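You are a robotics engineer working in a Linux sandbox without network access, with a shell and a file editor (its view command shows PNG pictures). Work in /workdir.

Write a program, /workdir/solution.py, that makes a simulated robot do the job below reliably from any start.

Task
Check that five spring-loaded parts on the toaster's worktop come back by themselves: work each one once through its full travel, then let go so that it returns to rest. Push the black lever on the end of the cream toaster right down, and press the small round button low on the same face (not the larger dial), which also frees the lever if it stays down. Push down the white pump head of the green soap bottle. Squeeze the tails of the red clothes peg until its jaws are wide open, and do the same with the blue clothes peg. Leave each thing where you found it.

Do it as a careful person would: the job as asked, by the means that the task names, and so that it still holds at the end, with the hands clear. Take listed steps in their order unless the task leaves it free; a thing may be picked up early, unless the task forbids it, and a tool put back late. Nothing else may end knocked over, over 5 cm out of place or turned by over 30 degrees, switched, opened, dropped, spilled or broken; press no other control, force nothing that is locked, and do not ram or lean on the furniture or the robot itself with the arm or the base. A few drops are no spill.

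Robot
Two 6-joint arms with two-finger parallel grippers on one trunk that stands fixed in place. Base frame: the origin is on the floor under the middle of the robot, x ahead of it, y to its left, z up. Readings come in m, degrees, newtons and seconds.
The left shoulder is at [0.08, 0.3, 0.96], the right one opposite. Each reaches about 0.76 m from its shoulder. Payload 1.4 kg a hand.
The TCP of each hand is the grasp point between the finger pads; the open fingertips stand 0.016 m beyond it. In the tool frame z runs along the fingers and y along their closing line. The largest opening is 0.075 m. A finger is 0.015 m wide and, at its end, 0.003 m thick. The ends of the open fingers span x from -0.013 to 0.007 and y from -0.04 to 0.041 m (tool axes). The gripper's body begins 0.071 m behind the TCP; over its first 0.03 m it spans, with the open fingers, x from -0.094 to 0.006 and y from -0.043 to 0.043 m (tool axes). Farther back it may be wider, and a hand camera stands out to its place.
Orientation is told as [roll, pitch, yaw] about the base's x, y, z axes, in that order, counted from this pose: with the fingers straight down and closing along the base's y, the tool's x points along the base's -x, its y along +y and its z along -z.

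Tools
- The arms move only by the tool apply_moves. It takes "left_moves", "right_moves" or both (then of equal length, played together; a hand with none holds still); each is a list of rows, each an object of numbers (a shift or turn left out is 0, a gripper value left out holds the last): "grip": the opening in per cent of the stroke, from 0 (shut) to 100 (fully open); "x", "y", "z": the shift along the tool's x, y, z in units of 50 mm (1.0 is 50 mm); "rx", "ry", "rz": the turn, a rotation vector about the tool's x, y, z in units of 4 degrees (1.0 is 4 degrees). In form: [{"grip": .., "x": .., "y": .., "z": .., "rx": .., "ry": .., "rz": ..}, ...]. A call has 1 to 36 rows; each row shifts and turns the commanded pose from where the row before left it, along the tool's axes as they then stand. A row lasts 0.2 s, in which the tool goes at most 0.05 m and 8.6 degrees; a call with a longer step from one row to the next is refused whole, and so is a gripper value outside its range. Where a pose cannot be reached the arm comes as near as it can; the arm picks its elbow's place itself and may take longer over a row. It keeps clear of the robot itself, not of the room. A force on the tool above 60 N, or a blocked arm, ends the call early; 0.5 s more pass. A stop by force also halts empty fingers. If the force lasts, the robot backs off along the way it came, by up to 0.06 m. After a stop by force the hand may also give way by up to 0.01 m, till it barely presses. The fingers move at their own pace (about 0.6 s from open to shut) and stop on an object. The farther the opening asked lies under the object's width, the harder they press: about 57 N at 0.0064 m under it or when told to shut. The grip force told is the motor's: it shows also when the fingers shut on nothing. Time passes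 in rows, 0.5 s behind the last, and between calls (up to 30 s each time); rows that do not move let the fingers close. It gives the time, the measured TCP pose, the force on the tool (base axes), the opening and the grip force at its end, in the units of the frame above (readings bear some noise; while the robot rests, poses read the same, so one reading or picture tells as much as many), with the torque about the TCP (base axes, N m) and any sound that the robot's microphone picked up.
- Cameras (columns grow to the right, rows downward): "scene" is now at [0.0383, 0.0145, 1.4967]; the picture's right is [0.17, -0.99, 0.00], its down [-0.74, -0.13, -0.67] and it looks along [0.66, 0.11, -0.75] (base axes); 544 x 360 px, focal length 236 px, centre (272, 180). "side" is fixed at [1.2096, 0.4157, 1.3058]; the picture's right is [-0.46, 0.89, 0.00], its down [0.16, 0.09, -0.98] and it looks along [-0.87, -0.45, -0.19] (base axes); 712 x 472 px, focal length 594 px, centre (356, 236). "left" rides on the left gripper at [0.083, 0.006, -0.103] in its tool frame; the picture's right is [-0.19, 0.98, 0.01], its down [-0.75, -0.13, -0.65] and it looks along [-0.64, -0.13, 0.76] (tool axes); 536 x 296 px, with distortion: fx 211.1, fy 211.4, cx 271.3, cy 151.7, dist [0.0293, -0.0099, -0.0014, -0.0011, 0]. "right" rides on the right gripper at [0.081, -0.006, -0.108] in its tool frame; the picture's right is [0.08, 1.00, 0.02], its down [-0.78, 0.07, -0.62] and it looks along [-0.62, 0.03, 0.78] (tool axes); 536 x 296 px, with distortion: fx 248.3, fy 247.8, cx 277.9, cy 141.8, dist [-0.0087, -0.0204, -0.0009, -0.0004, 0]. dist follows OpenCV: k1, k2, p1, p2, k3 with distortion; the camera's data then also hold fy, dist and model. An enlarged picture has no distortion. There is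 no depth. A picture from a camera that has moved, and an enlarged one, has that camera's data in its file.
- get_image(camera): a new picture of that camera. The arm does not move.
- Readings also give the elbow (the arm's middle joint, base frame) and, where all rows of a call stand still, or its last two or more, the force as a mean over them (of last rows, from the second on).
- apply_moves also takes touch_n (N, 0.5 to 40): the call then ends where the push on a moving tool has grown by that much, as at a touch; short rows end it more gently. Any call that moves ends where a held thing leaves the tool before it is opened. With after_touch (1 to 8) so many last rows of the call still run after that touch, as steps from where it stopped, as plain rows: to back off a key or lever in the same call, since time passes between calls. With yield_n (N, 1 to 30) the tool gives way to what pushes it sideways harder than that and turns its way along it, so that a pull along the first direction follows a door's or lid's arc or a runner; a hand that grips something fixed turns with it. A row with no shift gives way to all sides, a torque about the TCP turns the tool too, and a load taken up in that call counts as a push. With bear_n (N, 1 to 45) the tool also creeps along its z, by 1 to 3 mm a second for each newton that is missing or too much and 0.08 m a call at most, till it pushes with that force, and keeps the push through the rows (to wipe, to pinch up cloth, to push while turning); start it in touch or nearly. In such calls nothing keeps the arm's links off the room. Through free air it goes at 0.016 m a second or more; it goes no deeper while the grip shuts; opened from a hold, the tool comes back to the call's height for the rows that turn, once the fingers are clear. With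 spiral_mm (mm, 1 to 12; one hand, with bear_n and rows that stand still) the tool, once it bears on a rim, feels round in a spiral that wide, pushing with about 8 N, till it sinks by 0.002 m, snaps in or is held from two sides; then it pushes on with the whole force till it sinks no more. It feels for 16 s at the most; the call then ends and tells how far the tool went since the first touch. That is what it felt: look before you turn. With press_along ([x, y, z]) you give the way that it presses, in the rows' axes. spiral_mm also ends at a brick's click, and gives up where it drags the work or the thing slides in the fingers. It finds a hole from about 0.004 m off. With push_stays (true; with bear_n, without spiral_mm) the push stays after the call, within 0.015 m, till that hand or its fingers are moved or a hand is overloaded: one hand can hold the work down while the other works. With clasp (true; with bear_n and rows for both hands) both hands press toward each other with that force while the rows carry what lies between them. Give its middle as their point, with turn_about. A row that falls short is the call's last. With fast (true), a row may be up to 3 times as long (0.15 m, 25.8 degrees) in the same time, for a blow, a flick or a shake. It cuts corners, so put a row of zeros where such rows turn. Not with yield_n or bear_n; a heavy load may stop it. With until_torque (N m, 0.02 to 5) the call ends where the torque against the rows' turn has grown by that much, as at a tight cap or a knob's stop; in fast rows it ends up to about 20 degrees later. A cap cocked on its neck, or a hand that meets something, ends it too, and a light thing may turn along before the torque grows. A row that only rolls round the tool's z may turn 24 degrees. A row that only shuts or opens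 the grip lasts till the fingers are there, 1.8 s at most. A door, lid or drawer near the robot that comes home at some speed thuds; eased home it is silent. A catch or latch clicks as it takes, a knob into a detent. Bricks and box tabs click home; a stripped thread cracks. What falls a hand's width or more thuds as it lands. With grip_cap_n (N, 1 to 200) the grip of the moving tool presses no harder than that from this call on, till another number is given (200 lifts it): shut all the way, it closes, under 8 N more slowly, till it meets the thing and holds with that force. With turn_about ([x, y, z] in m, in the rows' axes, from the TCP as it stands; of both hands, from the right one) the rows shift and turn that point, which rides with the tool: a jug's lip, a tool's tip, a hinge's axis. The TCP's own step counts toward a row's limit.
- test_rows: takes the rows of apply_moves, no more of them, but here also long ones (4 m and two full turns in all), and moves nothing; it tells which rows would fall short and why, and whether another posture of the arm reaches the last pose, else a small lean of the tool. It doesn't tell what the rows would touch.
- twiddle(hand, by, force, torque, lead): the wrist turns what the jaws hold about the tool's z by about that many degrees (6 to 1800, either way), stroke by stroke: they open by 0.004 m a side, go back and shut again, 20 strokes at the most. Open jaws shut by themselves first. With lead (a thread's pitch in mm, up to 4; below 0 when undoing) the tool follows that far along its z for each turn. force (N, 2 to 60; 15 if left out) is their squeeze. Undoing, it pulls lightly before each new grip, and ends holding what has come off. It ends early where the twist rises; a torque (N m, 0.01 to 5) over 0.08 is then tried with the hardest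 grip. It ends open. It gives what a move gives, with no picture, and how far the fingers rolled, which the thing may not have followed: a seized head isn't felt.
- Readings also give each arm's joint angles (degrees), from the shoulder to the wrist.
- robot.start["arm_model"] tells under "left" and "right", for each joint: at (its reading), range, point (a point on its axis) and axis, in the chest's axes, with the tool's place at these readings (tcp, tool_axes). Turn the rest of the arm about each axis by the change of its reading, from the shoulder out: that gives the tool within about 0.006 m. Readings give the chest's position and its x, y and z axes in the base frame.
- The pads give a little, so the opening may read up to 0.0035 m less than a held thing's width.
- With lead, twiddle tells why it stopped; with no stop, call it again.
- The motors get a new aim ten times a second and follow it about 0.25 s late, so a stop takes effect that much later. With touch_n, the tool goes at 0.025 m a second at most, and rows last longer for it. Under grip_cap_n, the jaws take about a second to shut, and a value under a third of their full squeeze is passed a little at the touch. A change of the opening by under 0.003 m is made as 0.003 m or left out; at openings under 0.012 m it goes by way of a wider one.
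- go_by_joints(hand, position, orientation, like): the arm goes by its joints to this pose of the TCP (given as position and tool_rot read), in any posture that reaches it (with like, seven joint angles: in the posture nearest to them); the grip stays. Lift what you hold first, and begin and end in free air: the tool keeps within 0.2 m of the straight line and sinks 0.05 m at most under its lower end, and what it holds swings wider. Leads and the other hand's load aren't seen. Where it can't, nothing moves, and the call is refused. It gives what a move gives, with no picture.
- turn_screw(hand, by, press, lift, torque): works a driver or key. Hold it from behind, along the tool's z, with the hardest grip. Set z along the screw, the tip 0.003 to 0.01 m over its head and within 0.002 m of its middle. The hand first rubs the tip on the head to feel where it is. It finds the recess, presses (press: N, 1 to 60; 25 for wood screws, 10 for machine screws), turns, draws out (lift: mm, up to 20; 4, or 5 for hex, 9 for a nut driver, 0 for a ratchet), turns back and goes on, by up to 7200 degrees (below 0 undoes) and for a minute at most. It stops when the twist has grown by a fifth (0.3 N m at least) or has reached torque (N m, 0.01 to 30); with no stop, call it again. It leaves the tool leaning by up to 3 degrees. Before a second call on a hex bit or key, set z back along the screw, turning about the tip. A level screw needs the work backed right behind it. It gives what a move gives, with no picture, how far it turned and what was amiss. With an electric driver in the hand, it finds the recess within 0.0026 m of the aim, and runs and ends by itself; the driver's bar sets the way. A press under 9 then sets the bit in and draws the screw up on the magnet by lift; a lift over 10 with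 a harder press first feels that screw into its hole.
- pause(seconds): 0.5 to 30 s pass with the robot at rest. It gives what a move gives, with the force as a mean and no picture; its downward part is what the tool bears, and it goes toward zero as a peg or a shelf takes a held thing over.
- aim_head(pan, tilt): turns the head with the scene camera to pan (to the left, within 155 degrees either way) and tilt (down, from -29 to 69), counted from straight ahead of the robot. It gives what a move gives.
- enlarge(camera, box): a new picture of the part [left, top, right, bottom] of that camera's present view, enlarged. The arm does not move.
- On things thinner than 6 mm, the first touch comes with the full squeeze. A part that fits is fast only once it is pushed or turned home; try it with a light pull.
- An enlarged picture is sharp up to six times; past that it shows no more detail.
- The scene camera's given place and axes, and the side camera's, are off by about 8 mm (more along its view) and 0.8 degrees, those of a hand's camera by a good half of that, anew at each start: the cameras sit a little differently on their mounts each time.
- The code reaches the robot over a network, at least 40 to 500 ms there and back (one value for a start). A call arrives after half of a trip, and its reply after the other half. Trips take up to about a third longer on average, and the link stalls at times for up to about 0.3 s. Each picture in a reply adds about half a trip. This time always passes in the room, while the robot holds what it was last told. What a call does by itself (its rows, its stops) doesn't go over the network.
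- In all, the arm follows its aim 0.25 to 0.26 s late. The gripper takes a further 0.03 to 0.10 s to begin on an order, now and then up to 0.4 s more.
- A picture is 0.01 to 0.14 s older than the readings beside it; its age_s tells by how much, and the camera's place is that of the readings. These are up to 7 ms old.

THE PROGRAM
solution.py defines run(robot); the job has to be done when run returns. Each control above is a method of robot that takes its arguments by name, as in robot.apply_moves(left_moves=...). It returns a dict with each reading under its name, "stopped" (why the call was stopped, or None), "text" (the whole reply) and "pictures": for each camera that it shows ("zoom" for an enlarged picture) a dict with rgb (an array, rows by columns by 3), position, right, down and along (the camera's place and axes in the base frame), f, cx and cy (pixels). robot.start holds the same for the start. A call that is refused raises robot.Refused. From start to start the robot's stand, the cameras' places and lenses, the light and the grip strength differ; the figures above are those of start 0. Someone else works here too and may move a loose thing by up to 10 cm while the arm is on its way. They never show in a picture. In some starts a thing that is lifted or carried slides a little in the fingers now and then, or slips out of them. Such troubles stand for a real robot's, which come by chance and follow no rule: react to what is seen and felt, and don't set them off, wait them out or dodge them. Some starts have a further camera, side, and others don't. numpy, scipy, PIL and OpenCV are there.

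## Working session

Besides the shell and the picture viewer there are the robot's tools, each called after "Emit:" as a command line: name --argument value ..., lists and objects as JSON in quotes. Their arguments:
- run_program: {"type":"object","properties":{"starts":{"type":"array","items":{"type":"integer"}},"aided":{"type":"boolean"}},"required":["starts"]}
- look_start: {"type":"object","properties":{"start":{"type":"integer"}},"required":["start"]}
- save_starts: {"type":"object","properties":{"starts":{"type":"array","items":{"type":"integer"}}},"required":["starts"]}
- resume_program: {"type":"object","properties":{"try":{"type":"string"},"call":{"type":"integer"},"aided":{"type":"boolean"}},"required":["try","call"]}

Start 0 reads:
time_s: 0.0
left_position: [0.3993, 0.2977, 0.8857]
left_tool_rot: [-0.4, -0.6, -0.4]
left_ft_force: [0.2, -0.2, 0.9]
left_wrist_torque: [-0.01, 0.01, -0.01]
left_finger_gap: 0.075
left_finger_force: 0.0
left_joint angles: [0.2, 26.7, 0.0, 93.1, 59.7, 89.6, -0.2]
left_elbow: [0.1989, 0.2991, 1.1959]
right_position: [0.3974, -0.3026, 0.8847]
right_tool_rot: [-0.4, -0.2, 0.1]
right_ft_force: [0.3, 0.6, 0.0]
right_wrist_torque: [0.02, 0.01, 0.02]
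right_finger_gap: 0.075
right_finger_force: 0.1
right_joint angles: [-0.2, 26.7, 0.0, 93.4, 59.8, 90.4, -0.3]
right_elbow: [0.1989, -0.3011, 1.1959]
chest position: [0.0, -0.0, 0.9599]
chest axes: [[1.0, 0.0, 0.0], [0.0, 1.0, 0.0], [0.0, 0.0, 1.0]]
head pan, tilt: [9.8, 48.3]
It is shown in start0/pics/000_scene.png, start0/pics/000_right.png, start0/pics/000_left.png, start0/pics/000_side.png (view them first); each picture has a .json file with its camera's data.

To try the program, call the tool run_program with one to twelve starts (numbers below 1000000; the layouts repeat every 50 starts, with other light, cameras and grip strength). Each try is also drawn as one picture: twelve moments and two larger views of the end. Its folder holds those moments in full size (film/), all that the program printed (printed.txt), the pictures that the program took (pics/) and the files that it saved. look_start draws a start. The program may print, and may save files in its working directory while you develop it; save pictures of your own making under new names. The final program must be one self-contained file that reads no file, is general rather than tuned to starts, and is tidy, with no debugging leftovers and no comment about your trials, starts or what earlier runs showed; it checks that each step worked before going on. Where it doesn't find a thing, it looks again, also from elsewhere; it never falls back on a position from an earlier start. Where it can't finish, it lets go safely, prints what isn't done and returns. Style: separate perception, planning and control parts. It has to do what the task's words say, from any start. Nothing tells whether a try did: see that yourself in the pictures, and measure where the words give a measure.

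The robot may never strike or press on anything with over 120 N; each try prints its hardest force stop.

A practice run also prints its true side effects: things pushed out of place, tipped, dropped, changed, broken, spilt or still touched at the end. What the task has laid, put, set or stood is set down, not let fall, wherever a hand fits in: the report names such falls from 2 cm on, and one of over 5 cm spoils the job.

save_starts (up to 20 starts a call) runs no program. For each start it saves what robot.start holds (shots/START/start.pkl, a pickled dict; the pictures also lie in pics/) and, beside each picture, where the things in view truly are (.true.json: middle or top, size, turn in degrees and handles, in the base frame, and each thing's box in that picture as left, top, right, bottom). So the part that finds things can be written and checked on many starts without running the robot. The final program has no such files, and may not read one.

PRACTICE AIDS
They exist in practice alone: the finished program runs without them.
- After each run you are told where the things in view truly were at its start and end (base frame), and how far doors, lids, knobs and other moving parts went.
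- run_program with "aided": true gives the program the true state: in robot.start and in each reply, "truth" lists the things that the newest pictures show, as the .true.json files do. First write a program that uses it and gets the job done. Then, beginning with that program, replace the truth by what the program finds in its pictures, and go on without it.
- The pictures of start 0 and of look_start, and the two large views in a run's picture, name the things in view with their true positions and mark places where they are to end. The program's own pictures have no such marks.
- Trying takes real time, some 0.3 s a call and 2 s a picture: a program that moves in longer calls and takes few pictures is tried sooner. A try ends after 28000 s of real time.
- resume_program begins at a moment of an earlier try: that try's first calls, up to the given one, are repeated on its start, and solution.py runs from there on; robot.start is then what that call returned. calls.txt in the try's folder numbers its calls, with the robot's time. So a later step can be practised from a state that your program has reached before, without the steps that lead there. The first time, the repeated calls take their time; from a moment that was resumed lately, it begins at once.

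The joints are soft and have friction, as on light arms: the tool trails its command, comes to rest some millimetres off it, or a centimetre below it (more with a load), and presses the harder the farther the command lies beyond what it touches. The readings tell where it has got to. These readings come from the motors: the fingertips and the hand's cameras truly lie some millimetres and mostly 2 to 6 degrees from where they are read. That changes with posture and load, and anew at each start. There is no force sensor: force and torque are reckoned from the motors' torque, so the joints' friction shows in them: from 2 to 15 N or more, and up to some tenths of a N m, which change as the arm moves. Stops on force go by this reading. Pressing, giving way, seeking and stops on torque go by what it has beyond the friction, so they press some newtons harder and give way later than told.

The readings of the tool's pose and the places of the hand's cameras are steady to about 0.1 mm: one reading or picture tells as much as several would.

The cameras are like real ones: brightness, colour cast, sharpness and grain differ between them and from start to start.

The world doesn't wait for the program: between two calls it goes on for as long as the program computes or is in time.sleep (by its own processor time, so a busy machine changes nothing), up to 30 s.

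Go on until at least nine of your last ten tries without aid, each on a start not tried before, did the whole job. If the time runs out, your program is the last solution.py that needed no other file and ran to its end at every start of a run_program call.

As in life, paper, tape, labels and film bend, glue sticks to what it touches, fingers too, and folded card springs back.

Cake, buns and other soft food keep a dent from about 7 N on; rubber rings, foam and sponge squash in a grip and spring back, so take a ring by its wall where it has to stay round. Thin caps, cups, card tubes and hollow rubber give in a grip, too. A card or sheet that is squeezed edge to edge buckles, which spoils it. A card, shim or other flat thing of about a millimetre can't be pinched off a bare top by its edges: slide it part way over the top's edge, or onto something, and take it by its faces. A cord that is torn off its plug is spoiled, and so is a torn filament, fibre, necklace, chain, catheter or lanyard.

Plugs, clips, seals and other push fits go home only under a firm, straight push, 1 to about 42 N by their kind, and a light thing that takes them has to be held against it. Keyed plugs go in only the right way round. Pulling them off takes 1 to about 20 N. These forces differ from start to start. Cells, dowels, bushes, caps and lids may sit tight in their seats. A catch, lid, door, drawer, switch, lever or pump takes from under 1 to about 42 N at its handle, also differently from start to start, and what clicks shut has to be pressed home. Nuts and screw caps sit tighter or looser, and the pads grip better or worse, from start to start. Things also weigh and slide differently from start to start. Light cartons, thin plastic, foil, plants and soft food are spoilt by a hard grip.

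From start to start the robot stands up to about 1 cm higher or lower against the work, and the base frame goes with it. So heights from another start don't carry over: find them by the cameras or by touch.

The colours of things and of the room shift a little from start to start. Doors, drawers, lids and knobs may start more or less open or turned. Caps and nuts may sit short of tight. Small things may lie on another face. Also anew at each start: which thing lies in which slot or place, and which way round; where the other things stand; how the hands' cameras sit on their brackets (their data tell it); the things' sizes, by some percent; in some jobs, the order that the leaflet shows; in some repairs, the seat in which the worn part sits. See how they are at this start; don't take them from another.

```bash
cd /workdir; ls -laR . | head -50; cat start0/pics/*.json; nproc; python3 -V; pip list 2>/dev/null
```

```text
.:
total 16
drwxr-xr-x  4 agent agent 4096 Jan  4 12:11 .
drwxr-xr-x 22 root  root  4096 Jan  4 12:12 ..
drwxr-xr-x  2 agent agent 4096 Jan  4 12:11 pics
drwxr-xr-x  3 agent agent 4096 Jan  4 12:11 start0

./pics:
total 8
drwxr-xr-x 2 agent agent 4096 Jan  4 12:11 .
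drwxr-xr-x 4 agent agent 4096 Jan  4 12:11 ..

./start0:
total 12
drwxr-xr-x 3 agent agent 4096 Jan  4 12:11 .
drwxr-xr-x 4 agent agent 4096 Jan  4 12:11 ..
drwxr-xr-x 2 agent agent 4096 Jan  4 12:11 pics

./start0/pics:
total 1340
drwxr-xr-x 2 agent agent   4096 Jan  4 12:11 .
drwxr-xr-x 3 agent agent   4096 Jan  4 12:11 ..
-rw-r--r-- 1 agent agent    279 Jan  1  1970 000_left.json
-rw-r--r-- 1 agent agent 241615 Jan  1  1970 000_left.png
-rw-r--r-- 1 agent agent    277 Jan  1  1970 000_right.json
-rw-r--r-- 1 agent agent 177279 Jan  1  1970 000_right.png
-rw-r--r-- 1 agent agent    197 Jan  1  1970 000_scene.json
-rw-r--r-- 1 agent agent 345306 Jan  1  1970 000_scene.png
-rw-r--r-- 1 agent agent    198 Jan  1  1970 000_side.json
-rw-r--r-- 1 agent agent 576661 Jan  1  1970 000_side.png
{"position": [0.3166, 0.3051, 0.9882], "right": [0.1919, 0.9813, -0.0147], "down": [0.7392, -0.1347, 0.6599], "along": [0.6456, -0.1375, -0.7512], "f": 211.1, "cx": 271.3, "cy": 151.7, "fy": 211.4, "dist": [0.0293, -0.0099, -0.0014, -0.0011, 0], "model": "radial", "age_s": 0.03}{"position": [0.3151, -0.308, 0.993], "right": [-0.0784, 0.9965, -0.0294], "down": [0.779, 0.0797, 0.6219], "along": [0.622, 0.0259, -0.7825], "f": 248.3, "cx": 277.9, "cy": 141.8, "fy": 247.8, "dist": [-0.0087, -0.0204, -0.0009, -0.0004, 0], "model": "radial", "age_s": 0.039}{"position": [0.0383, 0.0145, 1.4967], "right": [0.1697, -0.9855, 0.0], "down": [-0.7353, -0.1266, -0.6658], "along": [0.6561, 0.113, -0.7462], "f": 235.7, "cx": 272.0, "cy": 180.0, "age_s": 0.048}{"position": [1.2096, 0.4157, 1.3058], "right": [-0.4619, 0.8869, 0.0], "down": [0.1643, 0.0856, -0.9827], "along": [-0.8716, -0.4539, -0.1852], "f": 594.4, "cx": 356.0, "cy": 236.0, "age_s": 0.019}2
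Python 3.13.15
```

View /workdir/start0/pics/000_scene.png

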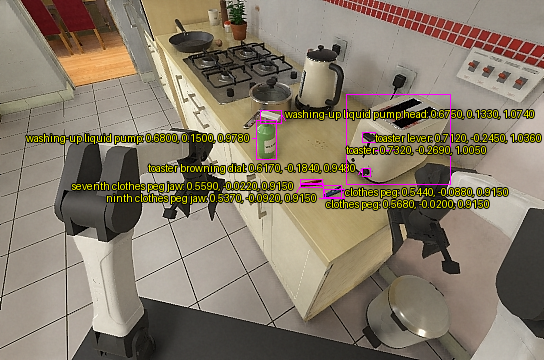

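View /workdir/start0/pics/000_side.png

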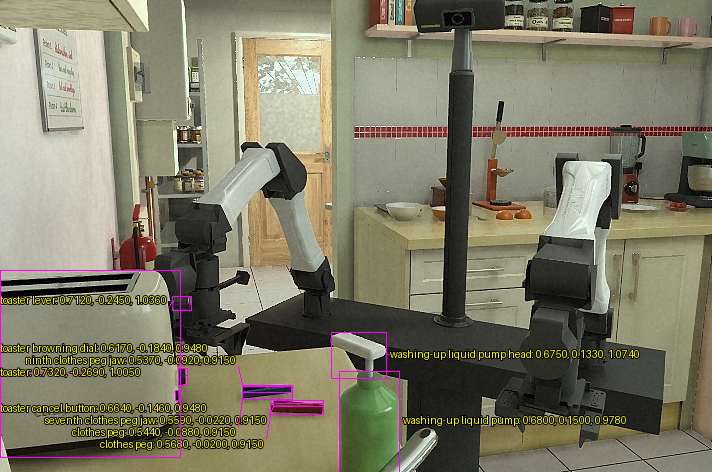

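View /workdir/start0/pics/000_left.png

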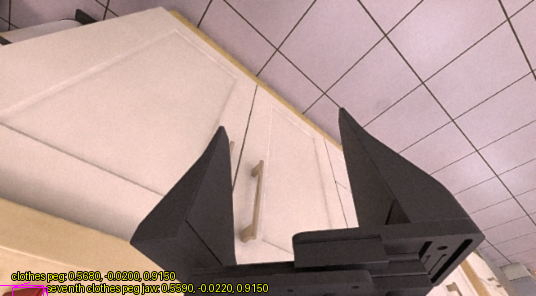

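View /workdir/start0/pics/000_right.png

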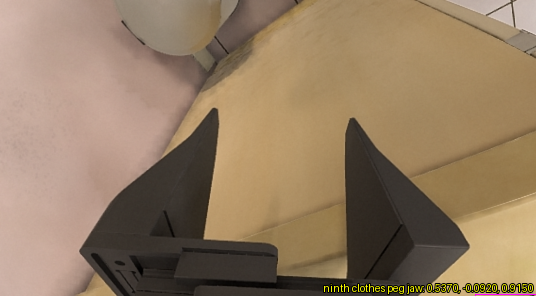

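Emit:
save_starts --starts '[0,1,2,3,4,5,6,7,8,9,10,11,12,13,14,15,16,17,18,19]'

```text
shots/0: start.pkl, pics/000_scene.true.json, pics/000_right.true.json, pics/000_left.true.json, pics/000_side.true.json
shots/1: start.pkl, pics/000_scene.true.json, pics/000_right.true.json, pics/000_left.true.json, pics/000_side.true.json
shots/2: start.pkl, pics/000_scene.true.json, pics/000_right.true.json, pics/000_left.true.json, pics/000_side.true.json
shots/3: start.pkl, pics/000_scene.true.json, pics/000_right.true.json, pics/000_left.true.json, pics/000_side.true.json
shots/4: start.pkl, pics/000_scene.true.json, pics/000_right.true.json, pics/000_left.true.json, pics/000_side.true.json
shots/5: start.pkl, pics/000_scene.true.json, pics/000_right.true.json, pics/000_left.true.json, pics/000_side.true.json
shots/6: start.pkl, pics/000_scene.true.json, pics/000_right.true.json, pics/000_left.true.json, pics/000_side.true.json
shots/7: start.pkl, pics/000_scene.true.json, pics/000_right.true.json, pics/000_left.true.json, pics/000_side.true.json
shots/8: start.pkl, pics/000_scene.true.json, pics/000_right.true.json, pics/000_left.true.json, pics/000_side.true.json
shots/9: start.pkl, pics/000_scene.true.json, pics/000_right.true.json, pics/000_left.true.json, pics/000_side.true.json
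shots/10: start.pkl, pics/000_scene.true.json, pics/000_right.true.json, pics/000_left.true.json, pics/000_side.true.json
shots/11: start.pkl, pics/000_scene.true.json, pics/000_right.true.json, pics/000_left.true.json, pics/000_side.true.json
shots/12: start.pkl, pics/000_scene.true.json, pics/000_right.true.json, pics/000_left.true.json, pics/000_side.true.json
shots/13: start.pkl, pics/000_scene.true.json, pics/000_right.true.json, pics/000_left.true.json, pics/000_side.true.json
shots/14: start.pkl, pics/000_scene.true.json, pics/000_right.true.json, pics/000_left.true.json, pics/000_side.true.json
shots/15: start.pkl, pics/000_scene.true.json, pics/000_right.true.json, pics/000_left.true.json, pics/000_side.true.json
shots/16: start.pkl, pics/000_scene.true.json, pics/000_right.true.json, pics/000_left.true.json, pics/000_side.true.json
shots/17: start.pkl, pics/000_scene.true.json, pics/000_right.true.json, pics/000_left.true.json, pics/000_side.true.json
shots/18: start.pkl, pics/000_scene.true.json, pics/000_right.true.json, pics/000_left.true.json, pics/000_side.true.json
shots/19: start.pkl, pics/000_scene.true.json, pics/000_right.true.json, pics/000_left.true.json, pics/000_side.true.json
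```

```bash
cd /workdir; ls shots/0 shots/0/pics; cat shots/0/pics/000_scene.true.json; echo; cat shots/0/pics/000_side.true.json; echo; python3 -c "
import pickle
d=pickle.load(open('shots/0/start.pkl','rb'))
for k,v in d.items():
    if k=='pictures':
        for c,p in v.items(): print(c,{a:(b.shape if a=='rgb' else b) for a,b in p.items()})
    else: print(k,':',v)
import cv2,scipy,numpy; print(cv2.__version__,scipy.__version__,numpy.__version__)
"; python3 -c "import matplotlib"; python3 -c "import torch"; python3 -c "import sklearn"; free -g
```

```text
shots/0:
pics
start.pkl

shots/0/pics:
000_left.json
000_left.png
000_left.true.json
000_right.json
000_right.png
000_right.true.json
000_scene.json
000_scene.png
000_scene.true.json
000_side.json
000_side.png
000_side.true.json
{"time_s": 0.0, "things": [{"name": "toaster lever", "centre": [0.712, -0.245, 1.036], "handles": [[0.633, -0.157, 1.073]], "moves": "slides", "axis": [0.0, 0.0, -1.0], "now": -0.0, "shut_open": [0.0, 0.076], "box": [362, 132, 375, 142]}, {"name": "toaster cancel button", "centre": [0.664, -0.146, 0.948], "handles": [[0.663, -0.145, 0.948]], "moves": "slides", "axis": [0.67, -0.75, 0.0], "now": -0.0, "shut_open": [0.0, 0.002]}, {"name": "washing-up liquid pump head", "centre": [0.675, 0.133, 1.074], "handles": [[0.68, 0.15, 1.08]], "moves": "slides", "axis": [0.0, 0.0, -1.0], "now": -0.0, "shut_open": [0.0, 0.016], "box": [260, 110, 281, 123]}, {"name": "seventh clothes peg jaw", "centre": [0.559, -0.022, 0.915], "moves": "turns", "axis": [0.0, 0.0, 1.0], "pivot": [0.563, -0.02, 0.91], "now": -0.0, "shut_open": [0.0, 16.0], "box": [300, 183, 323, 187]}, {"name": "ninth clothes peg jaw", "centre": [0.537, -0.092, 0.915], "moves": "turns", "axis": [0.0, 0.0, 1.0], "pivot": [0.539, -0.089, 0.91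], "now": -0.0, "shut_open": [0.0, 16.0], "box": [323, 189, 344, 198]}, {"name": "toaster browning dial", "centre": [0.617, -0.184, 0.948], "handles": [[0.616, -0.183, 0.948]], "moves": "turns", "axis": [0.67, -0.75, 0.0], "pivot": [0.62, -0.188, 0.948], "now": 100.0, "shut_open": [0.0, 250.0], "box": [362, 168, 370, 176]}, {"name": "clothes peg", "centre": [0.544, -0.088, 0.915], "size": [0.009, 0.073, 0.01], "yaw": 39.0, "tilt": 0, "foot_top_z": [0.91, 0.92], "box": [323, 185, 341, 197]}, {"name": "washing-up liquid pump", "centre": [0.68, 0.15, 0.978], "size": [0.064, 0.064, 0.135], "yaw": -18.0, "tilt": 0, "foot_top_z": [0.91, 1.045], "box": [256, 120, 276, 159]}, {"name": "clothes peg", "centre": [0.568, -0.02, 0.915], "size": [0.009, 0.073, 0.01], "yaw": 20.0, "tilt": 0, "foot_top_z": [0.91, 0.92], "box": [300, 179, 322, 184]}, {"name": "toaster", "centre": [0.732, -0.269, 1.005], "size": [0.17, 0.27, 0.19], "yaw": -138.0, "tilt": 0, "foot_top_z": [0.91, 1.1], "box": [346, 94, 450, 184]}]}
{"time_s": 0.0, "things": [{"name": "toaster lever", "centre": [0.712, -0.245, 1.036], "handles": [[0.633, -0.157, 1.073]], "moves": "slides", "axis": [0.0, 0.0, -1.0], "now": -0.0, "shut_open": [0.0, 0.076], "box": [172, 296, 191, 310]}, {"name": "toaster cancel button", "centre": [0.664, -0.146, 0.948], "handles": [[0.663, -0.145, 0.948]], "moves": "slides", "axis": [0.67, -0.75, 0.0], "now": -0.0, "shut_open": [0.0, 0.002], "box": [175, 390, 179, 400]}, {"name": "washing-up liquid pump head", "centre": [0.675, 0.133, 1.074], "handles": [[0.68, 0.15, 1.08]], "moves": "slides", "axis": [0.0, 0.0, -1.0], "now": -0.0, "shut_open": [0.0, 0.016], "box": [331, 332, 386, 378]}, {"name": "seventh clothes peg jaw", "centre": [0.559, -0.022, 0.915], "moves": "turns", "axis": [0.0, 0.0, 1.0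], "pivot": [0.563, -0.02, 0.91], "now": -0.0, "shut_open": [0.0, 16.0], "box": [273, 400, 323, 406]}, {"name": "ninth clothes peg jaw", "centre": [0.537, -0.092, 0.915], "moves": "turns", "axis": [0.0, 0.0, 1.0], "pivot": [0.539, -0.089, 0.91], "now": -0.0, "shut_open": [0.0, 16.0], "box": [242, 385, 291, 392]}, {"name": "toaster browning dial", "centre": [0.617, -0.184, 0.948], "handles": [[0.616, -0.183, 0.948]], "moves": "turns", "axis": [0.67, -0.75, 0.0], "pivot": [0.62, -0.188, 0.948], "now": 100.0, "shut_open": [0.0, 250.0], "box": [178, 368, 187, 385]}, {"name": "clothes peg", "centre": [0.544, -0.088, 0.915], "size": [0.009, 0.073, 0.01], "yaw": 39.0, "tilt": 0, "foot_top_z": [0.91, 0.92], "box": [242, 386, 292, 399]}, {"name": "washing-up liquid pump", "centre": [0.68, 0.15, 0.978], "size": [0.064, 0.064, 0.135], "yaw": -18.0, "tilt": 0, "foot_top_z": [0.91, 1.045], "box": [339, 371, 399, 472]}, {"name": "clothes peg", "centre": [0.568, -0.02, 0.915], "size": [0.009, 0.073, 0.01], "yaw": 20.0, "tilt": 0, "foot_top_z": [0.91, 0.92], "box": [270, 403, 323, 414]}, {"name": "toaster", "centre": [0.732, -0.269, 1.005], "size": [0.17, 0.27, 0.19], "yaw": -138.0, "tilt": 0, "foot_top_z": [0.91, 1.1], "box": [0, 270, 180, 457]}]}
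stopped : None
text : time_s: 0.0
left_position: [0.3993, 0.2977, 0.8857]
left_tool_rot: [-0.4, -0.6, -0.4]
left_ft_force: [0.2, -0.2, 0.9]
left_wrist_torque: [-0.01, 0.01, -0.01]
left_finger_gap: 0.075
left_finger_force: 0.0
left_joint angles: [0.2, 26.7, 0.0, 93.1, 59.7, 89.6, -0.2]
left_elbow: [0.1989, 0.2991, 1.1959]
right_position: [0.3974, -0.3026, 0.8847]
right_tool_rot: [-0.4, -0.2, 0.1]
right_ft_force: [0.3, 0.6, 0.0]
right_wrist_torque: [0.02, 0.01, 0.02]
right_finger_gap: 0.075
right_finger_force: 0.1
right_joint angles: [-0.2, 26.7, 0.0, 93.4, 59.8, 90.4, -0.3]
right_elbow: [0.1989, -0.3011, 1.1959]
chest position: [0.0, -0.0, 0.9599]
chest axes: [[1.0, 0.0, 0.0], [0.0, 1.0, 0.0], [0.0, 0.0, 1.0]]
head pan, tilt: [9.8, 48.3]
time_s : 0.0
left_position : [0.3993, 0.2977, 0.8857]
left_tool_rot : [-0.4, -0.6, -0.4]
left_ft_force : [0.2, -0.2, 0.9]
left_wrist_torque : [-0.01, 0.01, -0.01]
left_finger_gap : 0.075
left_finger_force : 0.0
left_joint angles : [0.2, 26.7, 0.0, 93.1, 59.7, 89.6, -0.2]
left_elbow : [0.1989, 0.2991, 1.1959]
right_position : [0.3974, -0.3026, 0.8847]
right_tool_rot : [-0.4, -0.2, 0.1]
right_ft_force : [0.3, 0.6, 0.0]
right_wrist_torque : [0.02, 0.01, 0.02]
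right_finger_gap : 0.075
right_finger_force : 0.1
right_joint angles : [-0.2, 26.7, 0.0, 93.4, 59.8, 90.4, -0.3]
right_elbow : [0.1989, -0.3011, 1.1959]
chest position : [0.0, -0.0, 0.9599]
chest axes : [[1.0, 0.0, 0.0], [0.0, 1.0, 0.0], [0.0, 0.0, 1.0]]
head pan, tilt : [9.8, 48.3]
scene {'position': array([0.0383, 0.0145, 1.4967]), 'right': array([ 0.1697, -0.9855,  0.    ]), 'down': array([-0.7353, -0.1266, -0.6658]), 'along': array([ 0.6561,  0.113 , -0.7462]), 'f': 235.7, 'cx': 272.0, 'cy': 180.0, 'age_s': 0.048, 'rgb': (360, 544, 3)}
right {'position': array([ 0.3151, -0.308 ,  0.993 ]), 'right': array([-0.0784,  0.9965, -0.0294]), 'down': array([0.779 , 0.0797, 0.6219]), 'along': array([ 0.622 ,  0.0259, -0.7825]), 'f': 248.3, 'cx': 277.9, 'cy': 141.8, 'fy': 247.8, 'dist': array([-0.0087, -0.0204, -0.0009, -0.0004,  0.    ]), 'model': 'radial', 'age_s': 0.039, 'rgb': (296, 536, 3)}
left {'position': array([0.3166, 0.3051, 0.9882]), 'right': array([ 0.1919,  0.9813, -0.0147]), 'down': array([ 0.7392, -0.1347,  0.6599]), 'along': array([ 0.6456, -0.1375, -0.7512]), 'f': 211.1, 'cx': 271.3, 'cy': 151.7, 'fy': 211.4, 'dist': array([ 0.0293, -0.0099, -0.0014, -0.0011,  0.    ]), 'model': 'radial', 'age_s': 0.03, 'rgb': (296, 536, 3)}
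side {'position': array([1.2096, 0.4157, 1.3058]), 'right': array([-0.4619,  0.8869,  0.    ]), 'down': array([ 0.1643,  0.0856, -0.9827]), 'along': array([-0.8716, -0.4539, -0.1852]), 'f': 594.4, 'cx': 356.0, 'cy': 236.0, 'age_s': 0.019, 'rgb': (472, 712, 3)}
arm_model : {'left': {'at': [0.22, 26.68, 0.0, 93.09, 59.66, 89.58, -0.23], 'range': [[-148.0, 173.0], [-88.0, 118.0], [0.0, 0.0], [2.0, 175.0], [-88.0, 88.0], [2.0, 178.0], [-118.0, 118.0]], 'point': [[0.06, 0.3, -0.0409], [0.08, 0.2999, 0.0], [0.08, 0.2999, 0.0], [0.1985, 0.2994, 0.2359], [0.441, 0.2985, 0.1664], [0.4812, 0.2984, 0.0928], [0.4421, 0.2983, 0.0571]], 'axis': [[0.0, 0.0, -1.0], [0.0038, 1.0, 0.0], [0.0, 0.0, 0.0], [0.0038, 1.0, 0.0], [0.0038, 1.0, 0.0], [0.9999, -0.0038, 0.01], [-0.01, 0.0073, 0.9999]], 'slides': [False, False, False, False, False, False, False], 'tcp': [0.3994, 0.2977, -0.0744], 'tool_axes': [[-0.9999, 0.0078, -0.01], [0.0078, 0.9999, -0.0073], [0.01, -0.0073, -0.9999]]}, 'right': {'at': [-0.23, 26.69, 0.0, 93.36, 59.79, 90.39, -0.3], 'range': [[-148.0, 173.0], [-88.0, 118.0], [0.0, 0.0], [2.0, 175.0], [-88.0, 88.0], [2.0, 178.0], [-118.0, 118.0]], 'point': [[0.06, -0.3, -0.0409], [0.08, -0.3001, 0.0], [0.08, -0.3001, 0.0], [0.1986, -0.3005, 0.2359], [0.4407, -0.3015, 0.1651], [0.4804, -0.3017, 0.0912], [0.441, -0.3017, 0.0558]], 'axis': [[0.0, 0.0, 1.0], [0.0039, 1.0, 0.0], [0.0, 0.0, 0.0], [0.0039, 1.0, 0.0], [0.0039, 1.0, 0.0], [-1.0, 0.0039, -0.0028], [0.0028, -0.0068, -1.0]], 'slides': [False, False, False, False, False, False, False], 'tcp': [0.3974, -0.3027, -0.0753], 'tool_axes': [[-1.0, -0.0013, -0.0028], [-0.0013, 1.0, -0.0068], [0.0028, -0.0068, -1.0]]}}
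4.12.0 1.16.1 2.3.5
               total        used        free      shared  buff/cache   available
Mem:               3           0           3           0           0           3
Swap:              0           0           0Traceback (most recent call last):
  File "<string>", line 1, in <module>
    import matplotlib
ModuleNotFoundError: No module named 'matplotlib'
Traceback (most recent call last):
  File "<string>", line 1, in <module>
    import torch
ModuleNotFoundError: No module named 'torch'
Traceback (most recent call last):
  File "<string>", line 1, in <module>
    import sklearn
ModuleNotFoundError: No module named 'sklearn'
```

```bash
cd /workdir; mkdir -p tmp; python3 -c "
import pickle,numpy as np
from PIL import Image
ims=[pickle.load(open(f'shots/{i}/start.pkl','rb'))['pictures']['scene']['rgb'] for i in range(20)]
print([i.shape for i in ims])
for n in range(2):
    sub=ims[n*9:n*9+9]
    Image.fromarray(np.vstack([np.hstack(sub[r*3:r*3+3]) for r in range(3)])).save(f'tmp/m{n}.png')
"
```

```text
[(360, 544, 3), (360, 544, 3), (360, 544, 3), (360, 544, 3), (360, 544, 3), (360, 544, 3), (360, 544, 3), (360, 544, 3), (360, 544, 3), (360, 544, 3), (360, 544, 3), (360, 544, 3), (360, 544, 3), (360, 544, 3), (360, 544, 3), (360, 544, 3), (360, 544, 3), (360, 544, 3), (360, 544, 3), (360, 544, 3)]
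```

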